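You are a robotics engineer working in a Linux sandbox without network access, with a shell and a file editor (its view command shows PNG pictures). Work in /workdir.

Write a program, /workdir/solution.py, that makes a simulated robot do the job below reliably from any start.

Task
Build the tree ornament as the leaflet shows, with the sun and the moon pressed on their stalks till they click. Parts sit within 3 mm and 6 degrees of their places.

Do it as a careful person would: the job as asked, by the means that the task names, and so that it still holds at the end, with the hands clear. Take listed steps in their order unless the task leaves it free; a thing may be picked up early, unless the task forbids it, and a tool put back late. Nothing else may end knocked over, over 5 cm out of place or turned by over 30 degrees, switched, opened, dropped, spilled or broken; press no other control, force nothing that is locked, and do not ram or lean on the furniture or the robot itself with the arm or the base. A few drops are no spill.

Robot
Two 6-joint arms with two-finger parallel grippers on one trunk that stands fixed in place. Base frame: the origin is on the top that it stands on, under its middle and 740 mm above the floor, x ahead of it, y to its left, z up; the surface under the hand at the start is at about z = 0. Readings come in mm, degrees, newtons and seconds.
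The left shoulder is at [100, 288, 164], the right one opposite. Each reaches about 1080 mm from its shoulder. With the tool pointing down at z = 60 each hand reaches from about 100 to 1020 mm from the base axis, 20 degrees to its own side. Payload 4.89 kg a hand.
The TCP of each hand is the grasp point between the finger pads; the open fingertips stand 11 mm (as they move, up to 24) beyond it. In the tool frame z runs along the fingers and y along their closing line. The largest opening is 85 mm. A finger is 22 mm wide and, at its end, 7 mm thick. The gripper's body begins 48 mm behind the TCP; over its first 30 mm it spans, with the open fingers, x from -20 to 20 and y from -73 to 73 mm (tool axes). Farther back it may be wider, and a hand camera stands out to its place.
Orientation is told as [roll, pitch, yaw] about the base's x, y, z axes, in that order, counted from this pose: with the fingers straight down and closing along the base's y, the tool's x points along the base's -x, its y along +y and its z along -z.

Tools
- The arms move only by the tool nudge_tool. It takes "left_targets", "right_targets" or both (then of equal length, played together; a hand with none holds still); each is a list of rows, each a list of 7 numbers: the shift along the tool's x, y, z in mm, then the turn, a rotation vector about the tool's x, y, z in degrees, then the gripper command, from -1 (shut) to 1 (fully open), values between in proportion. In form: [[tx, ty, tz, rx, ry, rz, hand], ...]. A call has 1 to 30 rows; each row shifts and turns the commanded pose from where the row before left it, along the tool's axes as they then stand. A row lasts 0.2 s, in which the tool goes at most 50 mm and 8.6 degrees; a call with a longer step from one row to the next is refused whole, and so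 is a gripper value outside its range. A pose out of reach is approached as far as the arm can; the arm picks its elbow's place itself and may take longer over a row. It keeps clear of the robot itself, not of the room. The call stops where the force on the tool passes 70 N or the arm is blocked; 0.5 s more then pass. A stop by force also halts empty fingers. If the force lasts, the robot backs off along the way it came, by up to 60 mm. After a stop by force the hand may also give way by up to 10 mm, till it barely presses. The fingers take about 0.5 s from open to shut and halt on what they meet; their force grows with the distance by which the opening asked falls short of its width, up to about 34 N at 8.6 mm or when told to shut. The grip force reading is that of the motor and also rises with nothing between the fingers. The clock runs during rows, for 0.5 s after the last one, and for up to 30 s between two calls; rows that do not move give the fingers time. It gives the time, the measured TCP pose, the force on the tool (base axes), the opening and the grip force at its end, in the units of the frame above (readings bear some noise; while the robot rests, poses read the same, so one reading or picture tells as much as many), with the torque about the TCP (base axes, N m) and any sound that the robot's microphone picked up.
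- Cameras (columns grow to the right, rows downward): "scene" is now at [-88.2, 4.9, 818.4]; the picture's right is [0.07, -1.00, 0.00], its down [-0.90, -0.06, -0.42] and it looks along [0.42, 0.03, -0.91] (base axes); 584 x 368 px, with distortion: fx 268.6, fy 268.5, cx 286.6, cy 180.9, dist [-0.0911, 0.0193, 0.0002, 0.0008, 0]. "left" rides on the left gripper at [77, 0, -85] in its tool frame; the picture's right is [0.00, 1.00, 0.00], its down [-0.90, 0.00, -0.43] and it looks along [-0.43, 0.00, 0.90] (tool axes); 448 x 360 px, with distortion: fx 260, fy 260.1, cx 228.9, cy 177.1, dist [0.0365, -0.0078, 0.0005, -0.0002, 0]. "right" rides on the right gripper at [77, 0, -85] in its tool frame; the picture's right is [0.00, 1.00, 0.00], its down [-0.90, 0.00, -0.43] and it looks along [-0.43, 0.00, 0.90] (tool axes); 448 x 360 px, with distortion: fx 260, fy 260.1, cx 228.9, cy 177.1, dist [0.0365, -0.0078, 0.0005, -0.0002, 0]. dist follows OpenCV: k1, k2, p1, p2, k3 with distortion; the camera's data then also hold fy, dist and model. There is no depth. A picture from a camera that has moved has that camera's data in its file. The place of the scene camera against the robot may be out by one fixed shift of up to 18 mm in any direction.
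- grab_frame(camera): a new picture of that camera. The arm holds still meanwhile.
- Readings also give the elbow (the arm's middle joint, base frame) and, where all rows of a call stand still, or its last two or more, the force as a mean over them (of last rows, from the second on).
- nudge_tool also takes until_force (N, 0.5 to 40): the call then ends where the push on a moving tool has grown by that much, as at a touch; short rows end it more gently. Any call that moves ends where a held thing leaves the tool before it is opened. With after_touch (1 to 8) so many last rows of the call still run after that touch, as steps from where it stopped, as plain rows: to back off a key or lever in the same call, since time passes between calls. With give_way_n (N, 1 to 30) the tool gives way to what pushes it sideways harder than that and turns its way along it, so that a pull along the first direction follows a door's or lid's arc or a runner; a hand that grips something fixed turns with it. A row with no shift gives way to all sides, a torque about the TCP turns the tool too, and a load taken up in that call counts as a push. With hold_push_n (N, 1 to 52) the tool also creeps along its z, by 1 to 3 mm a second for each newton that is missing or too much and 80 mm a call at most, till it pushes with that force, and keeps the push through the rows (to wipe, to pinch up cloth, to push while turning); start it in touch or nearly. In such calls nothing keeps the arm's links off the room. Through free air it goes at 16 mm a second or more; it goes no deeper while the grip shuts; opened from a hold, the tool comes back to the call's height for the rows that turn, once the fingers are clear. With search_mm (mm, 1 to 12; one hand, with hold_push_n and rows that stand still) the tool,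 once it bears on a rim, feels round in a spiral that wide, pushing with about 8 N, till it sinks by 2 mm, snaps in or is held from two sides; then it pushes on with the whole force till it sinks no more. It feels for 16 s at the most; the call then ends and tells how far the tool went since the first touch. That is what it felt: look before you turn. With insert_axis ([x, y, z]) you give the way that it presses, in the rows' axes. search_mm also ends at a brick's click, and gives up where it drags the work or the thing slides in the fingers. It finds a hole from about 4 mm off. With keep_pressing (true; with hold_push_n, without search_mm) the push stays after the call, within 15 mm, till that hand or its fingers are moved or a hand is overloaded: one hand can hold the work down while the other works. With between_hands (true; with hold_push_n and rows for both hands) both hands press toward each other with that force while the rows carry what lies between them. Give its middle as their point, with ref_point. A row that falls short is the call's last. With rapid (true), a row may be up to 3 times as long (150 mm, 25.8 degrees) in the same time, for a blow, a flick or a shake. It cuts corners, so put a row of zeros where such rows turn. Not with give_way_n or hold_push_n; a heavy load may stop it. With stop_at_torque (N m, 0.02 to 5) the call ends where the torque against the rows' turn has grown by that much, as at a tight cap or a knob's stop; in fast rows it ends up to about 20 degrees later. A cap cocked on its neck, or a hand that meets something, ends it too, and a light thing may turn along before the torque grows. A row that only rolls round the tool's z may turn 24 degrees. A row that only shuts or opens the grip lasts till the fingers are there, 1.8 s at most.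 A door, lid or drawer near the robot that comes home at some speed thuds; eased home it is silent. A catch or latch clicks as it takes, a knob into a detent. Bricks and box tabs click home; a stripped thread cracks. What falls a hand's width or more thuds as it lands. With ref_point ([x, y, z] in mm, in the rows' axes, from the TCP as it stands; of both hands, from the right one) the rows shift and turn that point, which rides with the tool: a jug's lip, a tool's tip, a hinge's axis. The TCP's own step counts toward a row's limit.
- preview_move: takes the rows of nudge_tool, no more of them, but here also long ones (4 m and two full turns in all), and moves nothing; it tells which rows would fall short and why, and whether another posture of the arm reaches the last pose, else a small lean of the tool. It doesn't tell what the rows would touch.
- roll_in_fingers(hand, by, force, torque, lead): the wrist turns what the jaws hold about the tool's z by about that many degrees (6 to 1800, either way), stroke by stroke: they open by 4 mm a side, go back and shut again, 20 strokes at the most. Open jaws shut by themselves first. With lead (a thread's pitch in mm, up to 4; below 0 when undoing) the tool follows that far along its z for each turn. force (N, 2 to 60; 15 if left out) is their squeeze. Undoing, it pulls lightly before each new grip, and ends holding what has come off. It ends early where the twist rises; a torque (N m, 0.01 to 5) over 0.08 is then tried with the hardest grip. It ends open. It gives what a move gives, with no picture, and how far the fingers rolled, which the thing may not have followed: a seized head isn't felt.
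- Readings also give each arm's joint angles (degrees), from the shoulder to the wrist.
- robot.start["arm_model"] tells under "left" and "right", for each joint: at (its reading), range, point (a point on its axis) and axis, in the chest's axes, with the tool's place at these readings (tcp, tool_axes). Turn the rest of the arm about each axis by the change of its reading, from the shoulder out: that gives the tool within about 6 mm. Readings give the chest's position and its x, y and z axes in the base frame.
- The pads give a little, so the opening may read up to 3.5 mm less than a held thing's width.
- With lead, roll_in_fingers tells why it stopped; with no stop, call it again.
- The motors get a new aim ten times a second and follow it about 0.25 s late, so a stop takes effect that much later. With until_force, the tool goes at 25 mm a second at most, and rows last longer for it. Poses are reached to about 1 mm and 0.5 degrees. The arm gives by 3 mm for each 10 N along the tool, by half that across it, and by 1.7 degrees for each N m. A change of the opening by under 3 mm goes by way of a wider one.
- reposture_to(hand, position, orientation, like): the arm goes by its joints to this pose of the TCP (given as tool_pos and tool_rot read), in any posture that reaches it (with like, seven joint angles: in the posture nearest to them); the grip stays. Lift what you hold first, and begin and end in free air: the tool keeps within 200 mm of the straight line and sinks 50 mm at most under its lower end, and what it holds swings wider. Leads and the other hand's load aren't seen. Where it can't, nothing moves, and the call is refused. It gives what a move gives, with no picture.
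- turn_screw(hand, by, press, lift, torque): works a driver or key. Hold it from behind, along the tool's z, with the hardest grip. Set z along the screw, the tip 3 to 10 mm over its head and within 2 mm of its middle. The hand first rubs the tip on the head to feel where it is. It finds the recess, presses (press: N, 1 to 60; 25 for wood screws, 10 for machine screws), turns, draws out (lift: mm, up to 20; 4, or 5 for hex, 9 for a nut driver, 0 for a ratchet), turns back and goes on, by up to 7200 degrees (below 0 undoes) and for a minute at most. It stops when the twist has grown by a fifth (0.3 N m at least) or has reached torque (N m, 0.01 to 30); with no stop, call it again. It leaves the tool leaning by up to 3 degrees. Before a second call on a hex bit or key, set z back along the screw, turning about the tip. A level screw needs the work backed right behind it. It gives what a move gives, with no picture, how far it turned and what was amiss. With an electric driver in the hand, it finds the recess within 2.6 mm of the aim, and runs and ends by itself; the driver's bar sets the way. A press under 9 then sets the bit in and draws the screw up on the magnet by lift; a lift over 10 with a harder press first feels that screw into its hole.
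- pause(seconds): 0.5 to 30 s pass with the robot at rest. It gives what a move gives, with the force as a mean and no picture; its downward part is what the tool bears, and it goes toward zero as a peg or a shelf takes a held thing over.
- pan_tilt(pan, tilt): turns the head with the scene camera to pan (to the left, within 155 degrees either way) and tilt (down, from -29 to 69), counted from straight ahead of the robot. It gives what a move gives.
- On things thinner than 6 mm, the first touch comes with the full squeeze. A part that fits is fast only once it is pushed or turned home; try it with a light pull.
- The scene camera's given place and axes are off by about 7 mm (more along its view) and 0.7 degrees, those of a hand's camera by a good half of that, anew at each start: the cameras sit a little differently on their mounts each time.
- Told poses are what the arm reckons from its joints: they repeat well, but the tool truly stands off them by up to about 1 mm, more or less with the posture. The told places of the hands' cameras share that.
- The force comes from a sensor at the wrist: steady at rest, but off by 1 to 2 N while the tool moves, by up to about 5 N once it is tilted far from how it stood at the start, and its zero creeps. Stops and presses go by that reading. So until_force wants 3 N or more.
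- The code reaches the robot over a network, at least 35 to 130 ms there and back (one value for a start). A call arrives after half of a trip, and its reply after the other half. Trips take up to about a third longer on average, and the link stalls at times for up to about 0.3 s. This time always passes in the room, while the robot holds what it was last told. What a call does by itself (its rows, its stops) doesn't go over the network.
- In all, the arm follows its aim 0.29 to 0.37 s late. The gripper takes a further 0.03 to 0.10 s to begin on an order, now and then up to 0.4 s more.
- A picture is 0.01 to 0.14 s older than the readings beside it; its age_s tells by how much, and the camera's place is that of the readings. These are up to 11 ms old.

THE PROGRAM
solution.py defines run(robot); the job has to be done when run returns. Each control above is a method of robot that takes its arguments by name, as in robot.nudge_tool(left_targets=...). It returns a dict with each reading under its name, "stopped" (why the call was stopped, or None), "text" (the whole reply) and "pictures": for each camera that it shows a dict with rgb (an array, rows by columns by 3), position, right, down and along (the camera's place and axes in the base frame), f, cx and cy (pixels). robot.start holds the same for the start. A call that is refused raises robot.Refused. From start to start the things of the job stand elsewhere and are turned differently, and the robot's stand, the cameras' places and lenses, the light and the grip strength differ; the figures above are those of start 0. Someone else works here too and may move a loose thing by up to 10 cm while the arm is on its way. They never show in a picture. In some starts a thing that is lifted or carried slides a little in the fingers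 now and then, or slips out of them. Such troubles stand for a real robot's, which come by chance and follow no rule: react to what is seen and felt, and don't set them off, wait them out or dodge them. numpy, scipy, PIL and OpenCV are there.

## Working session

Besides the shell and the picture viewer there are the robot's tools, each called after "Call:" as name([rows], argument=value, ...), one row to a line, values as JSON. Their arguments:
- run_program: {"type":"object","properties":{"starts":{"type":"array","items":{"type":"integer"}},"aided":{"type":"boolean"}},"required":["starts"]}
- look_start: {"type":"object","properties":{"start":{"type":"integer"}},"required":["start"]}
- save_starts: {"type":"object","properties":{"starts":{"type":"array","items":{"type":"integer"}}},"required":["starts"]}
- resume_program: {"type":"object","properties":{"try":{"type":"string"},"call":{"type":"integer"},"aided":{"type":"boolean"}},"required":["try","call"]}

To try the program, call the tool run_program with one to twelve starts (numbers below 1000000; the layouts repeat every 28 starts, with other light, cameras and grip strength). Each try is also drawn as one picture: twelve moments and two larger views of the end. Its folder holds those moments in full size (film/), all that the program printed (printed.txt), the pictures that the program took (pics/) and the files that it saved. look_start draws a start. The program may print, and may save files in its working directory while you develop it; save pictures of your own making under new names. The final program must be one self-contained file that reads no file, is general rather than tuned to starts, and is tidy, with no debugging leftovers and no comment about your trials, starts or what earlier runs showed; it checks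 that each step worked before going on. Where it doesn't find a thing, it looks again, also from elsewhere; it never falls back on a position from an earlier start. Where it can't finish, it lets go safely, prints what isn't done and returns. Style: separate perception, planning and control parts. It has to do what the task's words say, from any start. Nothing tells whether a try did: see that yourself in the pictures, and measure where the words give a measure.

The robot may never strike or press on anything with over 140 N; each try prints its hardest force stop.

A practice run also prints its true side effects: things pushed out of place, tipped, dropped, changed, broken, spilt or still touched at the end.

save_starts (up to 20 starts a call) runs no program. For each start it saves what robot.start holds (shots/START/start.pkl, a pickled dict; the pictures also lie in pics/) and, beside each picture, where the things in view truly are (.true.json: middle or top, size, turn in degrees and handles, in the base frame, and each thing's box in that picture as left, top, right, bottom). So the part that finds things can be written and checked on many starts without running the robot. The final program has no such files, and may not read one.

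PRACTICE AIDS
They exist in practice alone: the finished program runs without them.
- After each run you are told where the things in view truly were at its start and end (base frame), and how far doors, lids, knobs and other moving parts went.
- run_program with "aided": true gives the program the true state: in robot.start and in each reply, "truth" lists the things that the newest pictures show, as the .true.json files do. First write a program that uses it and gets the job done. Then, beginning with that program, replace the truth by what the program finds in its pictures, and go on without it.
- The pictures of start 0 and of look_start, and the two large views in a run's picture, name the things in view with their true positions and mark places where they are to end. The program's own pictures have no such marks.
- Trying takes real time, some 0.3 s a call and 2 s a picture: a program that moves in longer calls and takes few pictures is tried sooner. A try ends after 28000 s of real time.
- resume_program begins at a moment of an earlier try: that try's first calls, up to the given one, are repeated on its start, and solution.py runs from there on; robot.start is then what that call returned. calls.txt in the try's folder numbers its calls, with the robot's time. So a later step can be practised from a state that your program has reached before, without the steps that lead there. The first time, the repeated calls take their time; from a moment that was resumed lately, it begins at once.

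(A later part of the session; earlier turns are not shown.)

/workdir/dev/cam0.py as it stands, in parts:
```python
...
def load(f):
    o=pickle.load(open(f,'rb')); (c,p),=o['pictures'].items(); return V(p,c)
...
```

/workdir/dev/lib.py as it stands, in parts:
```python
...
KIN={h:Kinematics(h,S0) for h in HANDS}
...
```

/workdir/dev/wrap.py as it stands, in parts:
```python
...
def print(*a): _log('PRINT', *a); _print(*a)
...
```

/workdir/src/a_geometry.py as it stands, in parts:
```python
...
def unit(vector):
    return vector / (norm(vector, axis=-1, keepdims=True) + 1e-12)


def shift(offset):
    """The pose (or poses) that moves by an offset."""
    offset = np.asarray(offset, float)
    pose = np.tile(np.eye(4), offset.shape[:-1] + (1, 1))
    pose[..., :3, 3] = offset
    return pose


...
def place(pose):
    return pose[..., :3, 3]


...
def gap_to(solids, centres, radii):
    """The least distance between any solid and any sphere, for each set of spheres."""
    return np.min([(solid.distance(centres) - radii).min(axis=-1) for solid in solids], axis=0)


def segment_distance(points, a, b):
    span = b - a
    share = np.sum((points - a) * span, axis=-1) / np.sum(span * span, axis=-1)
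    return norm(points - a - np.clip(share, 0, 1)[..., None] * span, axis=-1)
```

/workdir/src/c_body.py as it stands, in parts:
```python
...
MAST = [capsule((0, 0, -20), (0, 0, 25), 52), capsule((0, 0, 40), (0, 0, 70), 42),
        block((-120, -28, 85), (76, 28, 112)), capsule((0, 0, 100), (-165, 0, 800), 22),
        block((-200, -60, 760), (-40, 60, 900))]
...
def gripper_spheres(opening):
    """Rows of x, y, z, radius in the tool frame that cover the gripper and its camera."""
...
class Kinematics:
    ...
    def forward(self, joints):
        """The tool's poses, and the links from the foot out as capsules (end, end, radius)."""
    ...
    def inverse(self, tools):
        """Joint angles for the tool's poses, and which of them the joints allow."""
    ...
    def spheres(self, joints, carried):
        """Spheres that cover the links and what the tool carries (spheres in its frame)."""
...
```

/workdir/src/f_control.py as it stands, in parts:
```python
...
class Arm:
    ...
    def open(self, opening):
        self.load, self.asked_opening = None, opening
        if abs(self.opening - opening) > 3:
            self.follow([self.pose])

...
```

```bash
cd /workdir && cat /tmp/x1.py; cat dev/lib.py | head -50; cat dev/mock.py; cat dev/mocks.sh; cat dev/t26.py; cat dev/t27.py; cat dev/ed.py
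```

```text
def run(robot):
    w=World(); w.board.pose=w.base.pose=shift((335,-30,0)); w.stand_parts_in_holders(); rig=Rig(robot,w); rng=np.random.default_rng(0); OUT=[]
    for a in rig.arms: a.asked_opening=36; rig.park(a)
    def trial(kind,a,T,way):
        P=np.array([shift(way*d)@T for d in np.linspace(84,0,22)]); J,ok=a.kinematics.inverse(P)
        if not ok.all(): return 0
        pl=rig.planner(a); pl.solids=MAST; g=a.carried(); JJ=np.linspace(a.joints,J[0],9)[1:]; r=pl.room(J,g)
        if r[-1]>-30 or pl.room(JJ,g).min()<10: return 0
        P=np.vstack([a.kinematics.forward(JJ)[0],P]); st=inv([a.pose,*P[:-1]])@P
        o=robot.preview_move(**{a.hand+'_targets':np.c_[place(st),rotation_vector(st),np.full(30,2*a.asked_opening/85-1)].tolist()})
        OUT.append((kind,a.hand,P,a.opening,rig.other(a).joints,rig.other(a).opening,o['text'])); return 1
    def near(a,sh):
        return shift(sh*(1,1,0)+rng.uniform(90,230)*turn(Z,-np.sign(sh[1])*rng.uniform(10,100))[:3,0]+rng.uniform(25,110)*Z)@turn(Z,rng.uniform(0,360))@turn(X,rng.uniform(-25,25))@turn(Y,180+rng.uniform(-35,35))
    R,L=rig.arms; n=0
    while n<120: n+=trial('own',R,near(R,R.kinematics.shoulder),unit(Z+X*.7+Y*.3))
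    rig.park(R,np.array([60,-25,75,50,90,0])); n=0
    while n<100: n+=trial('other',L,near(L,R.kinematics.shoulder),unit(Z*.5+X*.7+Y*.5))
    rig.park(R); R.asked_opening=24; L.open(14)
    rig.travel(R,shift((330,-20,380))@turn(X,50)@POINTING_DOWN); n=0
    while n<100:
        T=shift(place(R.pose)+rng.normal(size=3)*15)@turn(X,-rng.uniform(20,90))@turn(Y,rng.uniform(-30,30))@turn(Z,rng.uniform(0,360))@POINTING_DOWN; n+=trial('hands',L,T,-z_axis(T))
    _p.dump(OUT,open('self.dat','wb'))
import glob,pickle,json,time,os,sys
for _f in sorted(glob.glob('/workdir/src/*.py')): exec(compile(open(_f).read(),_f,'exec'))
np.set_printoptions(precision=2,suppress=True,linewidth=200)
def truth(s):
    T={}
    for c in ('scene','left','right'):
        for t in json.load(open(f'/workdir/shots/{s}/pics/000_{c}.true.json'))['things']: T[t['name']]=t
    for n,o in (('blue ornament base',(2,0)),('teal resin tree half',(-90,-210)),('short wooden tree half',(-90,210))):
        if n in T: T['B']=np.array([T[n]['centre'][0]-o[0],T[n]['centre'][1]-o[1],0.])
    if s==8: T['orange sun ball']=dict(centre=[192,319,17],tilt=0,yaw=0)
    if s==12: T['orange sun ball']=dict(centre=[189,299,31],tilt=0,yaw=0)
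    return T
S0=pickle.load(open('/workdir/shots/0/start.pkl','rb'))
KIN={h:Kinematics(h,S0) for h in HANDS}
def rspheres(o): return np.vstack([KIN[h].spheres(np.delete(o[h+'_joint angles'],2),gripper_spheres(o[h+'_opening']))[0] for h in HANDS])
def pview(f,cam=None,mount=np.eye(4)):
    o=pickle.load(open(f,'rb')); p=o['pictures'][cam] if cam else list(o['pictures'].values())[0]
    if 'right_joint angles' in o: sp=rspheres(o)
    else:
        v=View(p,mount,np.zeros((0,4))); C=shift(CAMERA_PLACE); C[:3,:3]=np.c_[[0,1,0],[-.903,0,-.43],[-.43,0,.903]]
        sp=gripper_spheres(85); sp[:,:3]=apply(v.told@inv(C),sp[:,:3])
    v=View(p,mount,sp); v.o=o; v.rgb=p['rgb']; return v
def yaw(p): return np.degrees(np.arctan2(p[1,0],p[0,0]))
def draw(v,items,sc=2,crop=None):
    im=cv2.resize(np.ascontiguousarray(v.rgb[...,::-1]),None,fx=sc,fy=sc,interpolation=cv2.INTER_CUBIC)
    for P,col in items:
        for u in v.project(P): cv2.circle(im,tuple(np.int32(((u+.5)*sc-.5)*16)),16,col,-1,cv2.LINE_AA,4)
    if crop:
        c=(v.project(items[0][0]).mean(0)+.5)*sc; im=cv2.getRectSubPix(im,(crop,crop),tuple(np.round(c)))
    return im
def sheet(ims,cols,out='/workdir/v/m.png'):
    H=max(i.shape[0] for i in ims);W=max(i.shape[1] for i in ims)
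    ims=[np.pad(i,((0,H-i.shape[0]),(0,W-i.shape[1]),(0,0))) for i in ims]
    ims+=[ims[0]*0]*(-len(ims)%cols)
    cv2.imwrite(out,np.vstack([np.hstack(ims[r:r+cols]) for r in range(0,len(ims),cols)]))
# kinematic mock: planning feasibility with perfect perception
exec(open('/workdir/dev/lib.py').read())
import traceback
class Mock:
    class Refused(Exception): pass
    def __init__(s,n,jitter=0):
        s.start=pickle.load(open(f'/workdir/shots/{n}/start.pkl','rb')); T=truth(n); s.w=w=World(); s.t=0; s.pics=0; s.ev=[]; s.rng=rng=np.random.default_rng(n+100*jitter)
        w.board.pose=w.base.pose=shift(T['B']); L=T['ornament leaflet']; w.leaflet.pose=shift((*L['centre'][:2],0))@turn(Z,L['yaw']+90)@shift(-92*X); w.stand_parts_in_holders()
        for p in w.parts:
            if p.pose is None:
                t=T['orange sun ball' if p.name=='sun' else 'white moon ball']; c=np.array(t['centre'],float); tl=t['tilt']
                while jitter:
                    c=np.array(t['centre'])+np.r_[rng.uniform(-80,80,2),0]; tl=rng.choice([0,90,130,170]); c[2]=w.ground(c)+(p.shape.radius if tl else p.shape.flat)
                    if gap_to(w.solids()+MAST,c[None]+6*Z,p.shape.radius)>1 and min(norm((c-k.shoulder)[:2]) for k in KIN.values())>120: break
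                p.pose=shift(c)@turn(Z,rng.uniform(0,360))@turn(Y,tl if tl>20 else 0)
        s.T={h:Arm(s,h).pose for h in HANDS}; s.op={h:85. for h in HANDS}; s.held={}
    def rep(s,stopped=None,text=''):
        o=dict(stopped=stopped,text=text,time=s.t)
        for h in HANDS:
            o[h+'_tool_pos']=place(s.T[h]).copy(); o[h+'_tool_rot']=Rotation.from_matrix((s.T[h]@POINTING_DOWN)[:3,:3]).as_euler('xyz',degrees=True); o[h+'_opening']=s.op[h]; o[h+'_ft_force']=[0,0,0]
        return o
    def pan_tilt(s,**k): return s.rep()
    def pause(s,seconds): s.t+=seconds; return s.rep()
    def nudge_tool(s,**k):
        h='left' if 'left_targets' in k else 'right'; s.t+=.6; rows=k[h+'_targets']; assert 0<len(rows)<=30
        for r in np.array(rows):
            assert norm(r[:3])<=50 and norm(r[3:6])<=8.6 and abs(r[6])<=1,r
            s.t+=max(.2,norm(r[:3])/25 if 'until_force' in k else 0); s.T[h]=s.T[h]@shift(r[:3])@turn(r[3:6]); op=(r[6]+1)*42.5
            if op<1 and h not in s.held and s.op[h]>1:
                s.op[h]=0
                for p in s.w.parts:
                    if gap_to(p.solids(),apply(s.T[h],[20*Z]),0)<4:
                        g=inv(s.T[h])@p.pose; s.held[h]=p,g; s.op[h]=24 if isinstance(p.shape,Half) and abs(g[1,0])<.5 else p.shape.width; s.ev.append(f'{p.name[0]}{p.name.split()[-1][0] if " " not in p.name else p.name.split()[1][0]}:{h[0]}{tilt(s.T[h]):.0f}'); break
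            elif op>=1:
                s.op[h]=op
                if h in s.held:
                    p,g=s.held.pop(h); s.ev[-1]+=f'>{tilt(s.T[h]):.0f}'
                    if isinstance(p.shape,Ball) and p.pose[2,2]>.86: p.pose=shift(place(p.pose))
            if h in s.held:
                p,g=s.held[h]; p.pose=s.T[h]@g; d=place(p.pose-s.w.base.pose@p.seat)
                if p.name in getattr(s,'drop',()) and s.rng.random()<.07:
                    s.drop=(); s.held.pop(h); s.op[h]=0; c0=place(p.pose).copy(); sc=10
                    while True:
                        sc+=1; c=c0+s.rng.normal(size=3)*sc; c[2]=s.w.ground(c); p.pose=shift(c)@turn(Z,s.rng.uniform(0,360))@p.shape.lying; P=apply(p.pose,p.shape.spheres[:,:3])
                        if gap_to(s.w.solids(p)+MAST,P,0)>2.5 and np.ptp(s.w.ground(P))<2: break
                    s.ev.append(f'DROP{(c-place(s.w.board.pose)).round()}'); return s.rep('left')
                if 'until_force' in k and norm(d[:2])<2 and d[2]<0:
                    s.T[h]=raised(s.T[h],-d[2]); p.pose=s.T[h]@g; return s.rep('force','snap' if isinstance(p.shape,Ball) else '')
        return s.rep()
class FV:
    def __init__(s,eye): s.eye=eye; s.mount=np.eye(4)
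def _view(self,c): R.pics+=1; return FV(np.array([-88,0,818.]) if c=='scene' else apply(R.T[c],[CAMERA_PLACE])[0])
Rig.view=_view
def same(shape): return [t for t in (R.w.board,R.w.base,R.w.leaflet,*R.w.parts) if t.shape is shape or type(t.shape) is type(shape) and not isinstance(shape,Piece)]
def fit_outline(views,shape,pose,slack,solids,mount_slack=None):
    t=min(same(shape),key=lambda t:norm(place(t.pose-pose))); d=norm(place(t.pose-pose))
    return (shift(place(t.pose))@attitude(pose) if isinstance(shape,Ball) else t.pose.copy()),float(d<15)
def spot(view,shape,solids,surface=None,yaws=None): return [shift(place(t.pose)) if isinstance(shape,Ball) else t.pose for t in same(shape) if not isinstance(shape,(Half,Stalk)) or t.pose[2,2]<.5]
def find_socket(views,ball,centre,solids):
    d=-z_axis(same(ball)[0].pose); return d if any(unit(v.eye-centre)@d>.45 for v in views) else None
if __name__=='__main__':
    jit=int(sys.argv[1]); drop=sys.argv[2]
    for n in map(int,sys.argv[3:]):
        R=Mock(n,jit); t0=time.time()
        if drop!='-': R.drop=(R.w.parts[int(R.rng.integers(10)) if drop=='r' else int(drop)].name,)
        out=[]; import builtins
        print=lambda *a: out.append(' '.join(map(str,a)))
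        try: run(R)
        except Exception: out.append(traceback.format_exc()[-900:])
        print=builtins.print
        print(n,f'sim {R.t:.0f} cpu {time.time()-t0:.0f} pics {R.pics}',*[e for e in R.ev if not e.endswith(('l0>0','r0>0'))],*dict.fromkeys(o for o in out if 'is built' not in o),flush=True)
#!/bin/bash
# mocks.sh jitter drop starts...
export OMP_NUM_THREADS=1 OPENBLAS_NUM_THREADS=1
j=$1; d=$2; shift; shift; a=("$@"); h=$(( (${#a[@]}+1)/2 ))
python dev/mock.py $j $d ${a[@]:0:$h} > /tmp/a.txt & python dev/mock.py $j $d ${a[@]:$h} > /tmp/b.txt; wait; cat /tmp/a.txt /tmp/b.txt | sed 's/Not done.*//; s/Trying again: //g' | cut -c1-300
exec(open('/workdir/dev/mock.py').read().split("if __name__")[0])
def parts(p,joints,carried):
    sp=p.kinematics.spheres(joints,carried)[:,6:]; c,r=sp[...,:3],sp[...,3]; hand=slice(-len(carried)-14,None)
    own=np.min([(segment_distance(c[:,hand],a[:,None],b[:,None])-r[:,hand]).min(axis=1)-ra for a,b,ra in p.kinematics.forward(joints)[1][:4]],axis=0)
    d,n=KDTree(p.other_arm[:,:3]).query(c,k=3); return np.c_[gap_to(p.solids,c,r),own,(d-p.other_arm[n,3]-r[...,None]).min(axis=(1,2))]
for n in map(int,sys.argv[1:]):
  R=Mock(n); w=R.w; rig=Rig(R,w)
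  for p in w.parts[:2]: p.pose=w.base.pose@p.seat
  for part in w.parts[2:4]:
    near=rig.nearest_arm(place(part.pose)); print(n,part.name,place(part.pose),end=' ')
    for arm,post in ((near,REST),(rig.other(near),REST),(rig.other(near),ALOFT)):
        p=rig.planner(arm,part,other_at=post); T=part.shape.grasps(part.pose)@shift(-fingertip(part.shape.width)*Z); T=T[tilt(T)<46]; M=[]
        for h in (0,20,43):
            j,ok=p.kinematics.inverse(raised(T,h)); M.append(np.where(ok[:,None],parts(p,j,working_gripper(part.shape)),-99))
        M=np.min(M,0); s=np.minimum(M[:,0]*3,np.minimum(M[:,1]-32,M[:,2]-30)); i=s.argmax(); print('|',arm.hand[0],M[i].round(1),round(tilt(T[i])),(np.min(M-(0,32,30),1)>1.5).sum(),end=' ')
        if (np.min(M-(0,32,30),1)>1.5).sum()>40: break
    print()
exec(open('/workdir/dev/t26.py').read().split("for n in map")[0])
for n in map(int,sys.argv[1:]):
 for sun in (1,0):
    R=Mock(n); w=R.w; rig=Rig(R,w)
    for p in w.parts[:2]: p.pose=w.base.pose@p.seat
    part=w.parts[2]
    if not sun: w.parts[3].pose=w.base.pose@w.parts[3].seat
    near=rig.nearest_arm(place(part.pose)); rng=np.random.default_rng(0)
    N=12000; T=shift(place(part.pose))@turn(Z,rng.uniform(0,360,N))@turn(X,rng.uniform(-35,35,N))@turn(Y,180+rng.uniform(-65,65,N))@shift(np.c_[rng.uniform(-4,4,N),np.zeros(N),rng.uniform(4,8,N)-fingertip(28)])
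    for arm,post in ((near,REST),(rig.other(near),ALOFT),(rig.other(near),np.array([60,-25,75,50,90,0]))):
        p=rig.planner(arm,part,other_at=post); M=[]; U=T[p.kinematics.inverse(T)[1]]; g=working_gripper(part.shape)
        U=U[gap_to(p.solids,apply(U,g[:,:3]),g[:,3])>0]
        for h in (0,20,43):
            j,ok=p.kinematics.inverse(raised(U,h)); M.append(np.where(ok[:,None],parts(p,j,g),-99))
        M=np.min(M,0); b=M[:,1:].min(1); print(n,'sun' if sun else '   ',arm.hand[0],post[0],*[f'gap{q}: {b[M[:,0]>q].max(initial=-9):.0f} ({tilt(U[np.where(M[:,0]>q,b,-99).argmax()]):.0f})' for q in (1.5,2.5,3.5,5)])
def sub(f,a,b,n=1):
    p='/workdir/src/'+f; s=open(p).read()
    assert s.count(a)>=1,('missing',f,a[:60]); assert n==0 or s.count(a)==n,('count',s.count(a),a[:60])
    open(p,'w').write(s.replace(a,b))
def between(f,a,b,new):
    p='/workdir/src/'+f; s=open(p).read(); i=s.index(a); j=s.index(b,i+1) if b else len(s)
    open(p,'w').write(s[:i]+new+s[j:])
```

```bash
cd /workdir && python - <<'P'
import pickle
d=pickle.load(open('runs/014_start24/self.dat','rb'))
print(len(d))
for e in d[:3]: print(e[0],e[1],e[3],e[4],e[5],e[6][:300])
P
ls runs
```

```text
320
own right 36.0 [ -8.20708333 -15.03329127  94.99632255  79.86142483  89.70054027
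  -0.30708706] 36.4 right hand would fall short: row 22, 23, 24, 25, 26, 27, 28, 29, 30 (row 22: the arm would meet the robot's body; short by 4.0 mm and 0.0 degrees; no clear posture reaches the last pose from here; it does with the tool turned by [-9.0, 11.0, 4.0] degrees about the base axes)
own right 36.0 [ -8.20708333 -15.03329127  94.99632255  79.86142483  89.70054027
  -0.30708706] 36.4 right hand would fall short: row 20, 21, 22, 23, 24, 25, 26, 27, 28, 29, 30 (row 20: the arm would meet the robot's body; short by 6.0 mm and 0.0 degrees; no clear posture reaches the last pose from here; it does with the tool turned by [-13.0, 7.0, 4.0] degrees about the base axes)
own right 36.0 [ -8.20708333 -15.03329127  94.99632255  79.86142483  89.70054027
  -0.30708706] 36.4 right hand would fall short: row 20, 21, 22, 23, 24, 25, 26, 27, 28, 29, 30 (row 20: the arm would meet the robot's body; short by 6.0 mm and 0.0 degrees; no clear posture reaches the last pose from here)
003_start2
004_start0
005_start2
006_start18
006_start6
007_start1
007_start10
007_start11
007_start12
007_start7
007_start8
008_start6
009_start12
009_start8
010_start2
010_start20
010_start23
010_start6
011_start19
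011_start20
011_start21
011_start22
011_start23
011_start24
011_start25
011_start26
011_start27
011_start3
011_start5
011_start7
012_start7
013_start7
014_start24
```

```bash
cd /workdir && export OMP_NUM_THREADS=1 && cat > dev/t28.py <<'P'
exec(open('/workdir/dev/lib.py').read())
import re
d=pickle.load(open('runs/014_start24/self.dat','rb'))
res={}
for kind,h,P,op,oj,oop,text in d:
    m=re.search(r'\(row (\d+): ([^;]*); short by ([\d.]+) mm',text)
    if not m: res.setdefault(kind,[]).append(None); continue
    r=int(m[1])-1; sh=float(m[3])
    way=unit(place(P[r-1]-P[r])); T=shift(way*sh)@P[r]
    k=KIN[h]; ko=KIN['left' if h=='right' else 'right']; j=k.inverse(T)[0]; g=gripper_spheres(op)
    sp=k.spheres(j,g)[0]; c,ra=sp[:,:3],sp[:,3]
    n0=len(sp)-len(g)-14
    if kind=='own':
        D=np.array([segment_distance(c[n0:],a,b)-ra[n0:]-rr for a,b,rr in k.forward(j)[1][:4]]); i,q=np.unravel_index(D.argmin(),D.shape); res.setdefault(kind,[]).append((round(D.min(),1),f'link{i}',q-14,m[2][-14:],r,sh))
    else:
        so=ko.spheres(oj,gripper_spheres(oop))[0]; D=norm(so[:,None,:3]-c[6:],axis=2)-so[:,3:]-ra[6:]; i,q=np.unravel_index(D.argmin(),D.shape); res.setdefault(kind,[]).append((round(D.min(),1),i-(len(so)-len(g)) if i>=len(so)-len(g) else f's{i}',q+6-(len(sp)-len(g)),m[2][-14:],r,sh, round(gap_to(MAST,c[6:],ra[6:]))))
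for k,v in res.items():
    print(k,'none:',sum(x is None for x in v)); v=sorted([x for x in v if x],key=lambda x:x[0]); print(' gaps pct',np.percentile([x[0] for x in v],[0,10,25,50,75,90,100]))
    from collections import defaultdict
    by=defaultdict(list)
    for x in v:
        q=x[2]; nm='arm' if q<0 else 'tip' if q%21<11 and q<42 else 'knuckle' if q<42 else f'b{q}'
        by[(str(x[1]) if kind!='hands' or k!='hands' else '',nm,x[3])].append(x[0])
    for b,x in sorted(by.items()): print('  ',b,len(x),min(x),np.median(x),max(x))
print(len(gripper_spheres(30)))
P
python dev/t28.py
```

```text
own none: 0
 gaps pct [-4.3  10.19 14.05 17.25 20.73 23.4  26.8 ]
   ('link1', 'b48', "e robot's body") 3 17.5 18.4 18.8
   ('link2', 'b48', "e robot's body") 42 -4.3 14.4 20.7
   ('link2', 'b50', "e robot's body") 14 14.5 19.700000000000003 26.2
   ('link2', 'knuckle', "e robot's body") 60 -0.3 19.25 26.8
   ('link2', 'tip', "e robot's body") 1 19.4 19.4 19.4
other none: 0
 gaps pct [  0.9    7.17  11.35  15.65  18.35  25.41 125.3 ]
   ('s1', 'tip', ' the other arm') 1 12.4 12.4 12.4
   ('s1', 'tip', "e robot's body") 4 25.3 32.55 37.7
   ('s3', 'b48', ' the other arm') 1 10.6 10.6 10.6
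   ('s3', 'knuckle', "e robot's body") 2 13.6 21.25 28.9
   ('s4', 'b48', ' the other arm') 5 15.5 16.6 22.5
   ('s4', 'b50', ' the other arm') 8 10.0 13.7 17.2
   ('s4', 'b50', "e robot's body") 1 20.2 20.2 20.2
   ('s4', 'knuckle', ' the other arm') 6 13.8 16.85 19.8
   ('s4', 'knuckle', "e robot's body") 6 14.4 22.0 33.8
   ('s5', 'arm', ' the other arm') 5 5.2 9.3 13.7
   ('s5', 'b46', ' the other arm') 2 13.5 15.0 16.5
   ('s5', 'b47', ' the other arm') 4 14.0 15.5 20.5
   ('s5', 'b48', ' the other arm') 7 0.9 11.6 17.5
   ('s5', 'b48', "e robot's body") 1 22.1 22.1 22.1
   ('s5', 'b50', ' the other arm') 7 4.4 7.2 16.2
   ('s5', 'knuckle', ' the other arm') 12 11.0 16.45 19.1
   ('s5', 'knuckle', "e robot's body") 1 22.7 22.7 22.7
   ('s6', 'b48', ' the other arm') 5 8.5 17.9 18.8
   ('s6', 'b50', ' the other arm') 4 4.0 12.0 14.3
   ('s6', 'knuckle', ' the other arm') 5 11.2 17.7 20.1
   ('s6', 'knuckle', "e robot's body") 1 23.7 23.7 23.7
   ('s7', 'b47', ' the other arm') 2 10.3 15.3 20.3
   ('s7', 'b48', ' the other arm') 2 11.0 13.6 16.2
   ('s7', 'b50', ' the other arm') 2 5.8 7.800000000000001 9.8
   ('s7', 'b50', "e robot's body") 1 16.8 16.8 16.8
   ('s7', 'knuckle', ' the other arm') 1 6.3 6.3 6.3
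   ('s8', 'b48', "e robot's body") 1 82.6 82.6 82.6
   ('s8', 'b50', "e robot's body") 1 125.3 125.3 125.3
   ('s8', 'knuckle', "e robot's body") 1 103.4 103.4 103.4
   ('s9', 'b48', ' the other arm') 1 21.3 21.3 21.3
hands none: 100Traceback (most recent call last):
  File "/workdir/dev/t28.py", line 18, in <module>
    print(k,'none:',sum(x is None for x in v)); v=sorted([x for x in v if x],key=lambda x:x[0]); print(' gaps pct',np.percentile([x[0] for x in v],[0,10,25,50,75,90,100]))
                                                                                                                   ~~~~~~~~~~~~~^^^^^^^^^^^^^^^^^^^^^^^^^^^^^^^^^^^^^^^^^^
    return _quantile_unchecked(
        a, q, axis, out, overwrite_input, method, keepdims, weights)
    return _ureduce(a,
                    func=_quantile_ureduce_func,
    ...<5 lines>...
                    overwrite_input=overwrite_input,
                    method=method)
    r = func(a, **kwargs)
    result = _quantile(arr,
                       quantiles=q,
    ...<2 lines>...
                       out=out,
                       weights=wgt)
    slices_having_nans = np.isnan(arr[-1, ...])
                                  ~~~^^^^^^^^^
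IndexError: index -1 is out of bounds for axis 0 with size 0
```

```bash
cd /workdir && python - <<'P'
import pickle,collections,re
d=pickle.load(open('runs/014_start24/self.dat','rb'))
print(collections.Counter(re.sub(r'[\d.]+','#',e[6])[:200] for e in d if e[0]=='hands').most_common(5))
P
cat dev/sum.py; cat dev/lg.sh
```

```text
[('every row is in reach', 100)]
import sys,glob,re,numpy as np
np.set_printoptions(precision=1,suppress=True)
num=lambda s:np.array([float(x) for x in s.split()])
for d in sorted(sum((glob.glob(f'/workdir/runs/{a}*') for a in sys.argv[1:]),[]),key=lambda d:(d.split('_')[0],int(d.split('start')[-1].split('_')[0]))):
    L=open(d+'/log.txt').read().split('\n'); out=[]; last=None; fmax=0; amin=1; emax=0
    for l in L:
        k=l.split(' ')[0]
        m=re.search(r' F \[(.*?)\] op',l)
        if m:
            fmax=max(fmax,np.linalg.norm(num(m[1]))); e=re.search(r'op \S+ \S+ (.*?) \[.*ERR \[(.*?)\] ttilt (\d+)',l)
            if e:
                v=num(e[2])
                if np.linalg.norm(v)-(last[1] if last and last[0]==e[1] else 0)>2.5 and np.linalg.norm(v)<60: out.append(f'{k}:slide({e[1]} {v} {l.split()[3].split(".",1)[-1]})')
                if np.linalg.norm(v)<60: last=e[1],np.linalg.norm(v)
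            if 'feel_for' in l: out.append(f'{k}:search')
            for w in ('leant','blocked','passed its limit','thud','out of reach','left the'):
                if w in l: out.append(f'{k}:{w.upper()}')
        if 'PRINT' in l and 'is built' not in l: out.append(k+':'+l.split('PRINT ')[1].replace('Trying again: the ','')[:70])
        m=re.search(r'FIT (\S+) .* agree (\S+)',l)
        if m and float(m[2])<.58 and m[1]!='Board': out.append(f'{k}:fit({m[1]} {m[2]})')
        m=re.search(r'SEEN (.*?) \[.*ERR \[(.*?)\]',l)
        if m and (np.linalg.norm(num(m[2])[:2])>1.6 or abs(num(m[2])[2])>2.5): out.append(f'{k}:err({m[1]} {num(m[2])})')
        if 'Error' in l: out.append(l)
    print(d.split('/')[-1],' '.join(L[-2].split()),'OK' if any('is built' in l for l in L) else 'FAIL',f'F{fmax:.0f}',*out[:22])
#!/bin/bash
# lg.sh run from to
awk -v a=$2 -v b=$3 '$1>=a && $1<=b' /workdir/runs/$1/log.txt | grep -v "look_round\|park.travel\|\.look" | sed 's/hardest press.*//; s/  */ /g; s/deliver\.//; s/mount\.//; s/stopped in row//' | cut -c1-${4:-200}
```

```bash
cd /workdir && export OMP_NUM_THREADS=1 && cat > dev/t29.py <<'P'
exec(open('/workdir/dev/lib.py').read())
import re
d=pickle.load(open('runs/014_start24/self.dat','rb'))
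mins=[]
for kind,h,P,op,oj,oop,text in d:
    m=re.search(r'\(row (\d+): ([^;]*); short by ([\d.]+) mm',text)
    if not m: continue
    r=int(m[1])-1; sh=float(m[3])
    way=unit(place(P[r-1]-P[r])); T=shift(way*sh)@P[r]
    k=KIN[h]; ko=KIN['left' if h=='right' else 'right']; j=k.inverse(T)[0]; g=gripper_spheres(op)
    sp=k.spheres(j,g)[0]; c,ra=sp[:,:3],sp[:,3]
    M=[gap_to([s],c[6:],ra[6:]) for s in MAST]
    if kind=='other' and 'body' in m[2]:
        so=ko.spheres(oj,gripper_spheres(oop))[0]; D=(norm(so[:,None,:3]-c[6:],axis=2)-so[:,3:]-ra[6:]); q=D[:2].min(0).argmin()
        print(r,sh,np.array(M).round(),D.min(1)[:6].round(),place(T),'low sphere rel',(c[6+q]-ko.shoulder*(1,1,0)).round(),ra[6+q])
    else: mins.append(M)
print(np.min(mins,0))
P
python dev/t29.py
```

```text
15 4.0 [182. 156. 132.  89. 209.] [36. 33. 37. 31. 27. 35.] [ 128.35 -303.38   58.03] low sphere rel [60. 90. 45.] 4.0
15 4.0 [124. 101.  81.  66. 223.] [45. 40. 38. 29. 31. 47.] [ 175.37 -326.82   56.93] low sphere rel [69. 88. 76.] 12.5
22 7.0 [249. 236. 208.  90. 212.] [48. 43. 41. 30. 25. 23.] [ 139.82 -314.87   91.21] low sphere rel [68. 81. 75.] 4.0
16 5.0 [181. 173. 140. 108. 207.] [43. 38. 40. 42. 43. 50.] [ 121.13 -302.46   77.57] low sphere rel [42. 95. 69.] 4.0
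19 5.0 [122.  88.  86.  -7. 208.] [125. 122. 123. 121. 122. 111.] [  78.39 -217.63  102.96] low sphere rel [ -2. 189.  84.] 4.0
23 6.0 [234. 230. 206.  68. 248.] [27. 24. 33. 27. 20. 27.] [ 115.74 -316.44   49.37] low sphere rel [27. 98. 39.] 4.0
21 7.0 [180. 151. 141.  43. 388.] [27. 24. 32. 30. 29. 22.] [ 178.66 -378.44   60.32] low sphere rel [94. 32. 45.] 4.0
22 3.0 [142. 111. 102.  40. 207.] [40. 34. 35. 39. 46. 45.] [  66.12 -301.28   81.14] low sphere rel [24. 95. 73.] 4.0
17 4.0 [246. 242. 209.  91. 218.] [43. 38. 41. 34. 34. 37.] [ 139.7  -313.12   79.48] low sphere rel [67. 83. 65.] 4.0
17 4.0 [234. 213. 180.  88. 217.] [36. 33. 36. 30. 26. 35.] [ 136.64 -308.17   60.35] low sphere rel [65. 87. 55.] 7.5
18 4.0 [ 90.  81.  67.  -6. 208.] [130. 128. 136. 132. 131. 134.] [  77.85 -187.25   61.87] low sphere rel [ 10. 206.  59.] 7.5
20 4.0 [176. 154. 112. 102. 216.] [33. 30. 42. 44. 51. 60.] [ 127.61 -301.93   50.13] low sphere rel [54. 91. 44.] 4.0
17 4.0 [ 60.  48.  28.  -6. 204.] [131. 129. 144. 151. 151. 149.] [  86.36 -194.46   62.24] low sphere rel [  8. 207.  46.] 4.0
23 6.0 [199. 178. 142.  83. 223.] [41. 35. 32. 22. 18. 19.] [ 173.29 -369.21   91.05] low sphere rel [90. 40. 73.] 4.0
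18 5.0 [175. 146. 131.  85. 206.] [48. 43. 42. 30. 24. 24.] [ 134.08 -306.75   86.8 ] low sphere rel [63. 88. 72.] 4.0
17 5.0 [190. 172. 144.  93. 209.] [39. 35. 42. 36. 38. 45.] [ 140.14 -311.95   69.42] low sphere rel [61. 88. 55.] 4.0
18 3.0 [234. 226. 215.  60. 238.] [48. 42. 34. 18. 17. 32.] [ 138.82 -289.52   62.47] low sphere rel [61. 90. 86.] 12.5
19 7.0 [256. 231. 222.  28. 272.] [40. 34. 21. 14. 24. 14.] [ 208.42 -352.83   49.98] low sphere rel [89. 37. 89.] 12.5
23 5.0 [261. 239. 232.  57. 258.] [32. 28. 29. 20. 14. 21.] [ 178.19 -378.77   68.85] low sphere rel [98. 25. 52.] 4.0
22 7.0 [229. 203. 195.  65. 315.] [29. 25. 35. 40. 45. 42.] [ 175.55 -378.31   66.18] low sphere rel [95. 23. 52.] 4.0
[123.9  116.18 101.17   1.78 201.65]
```

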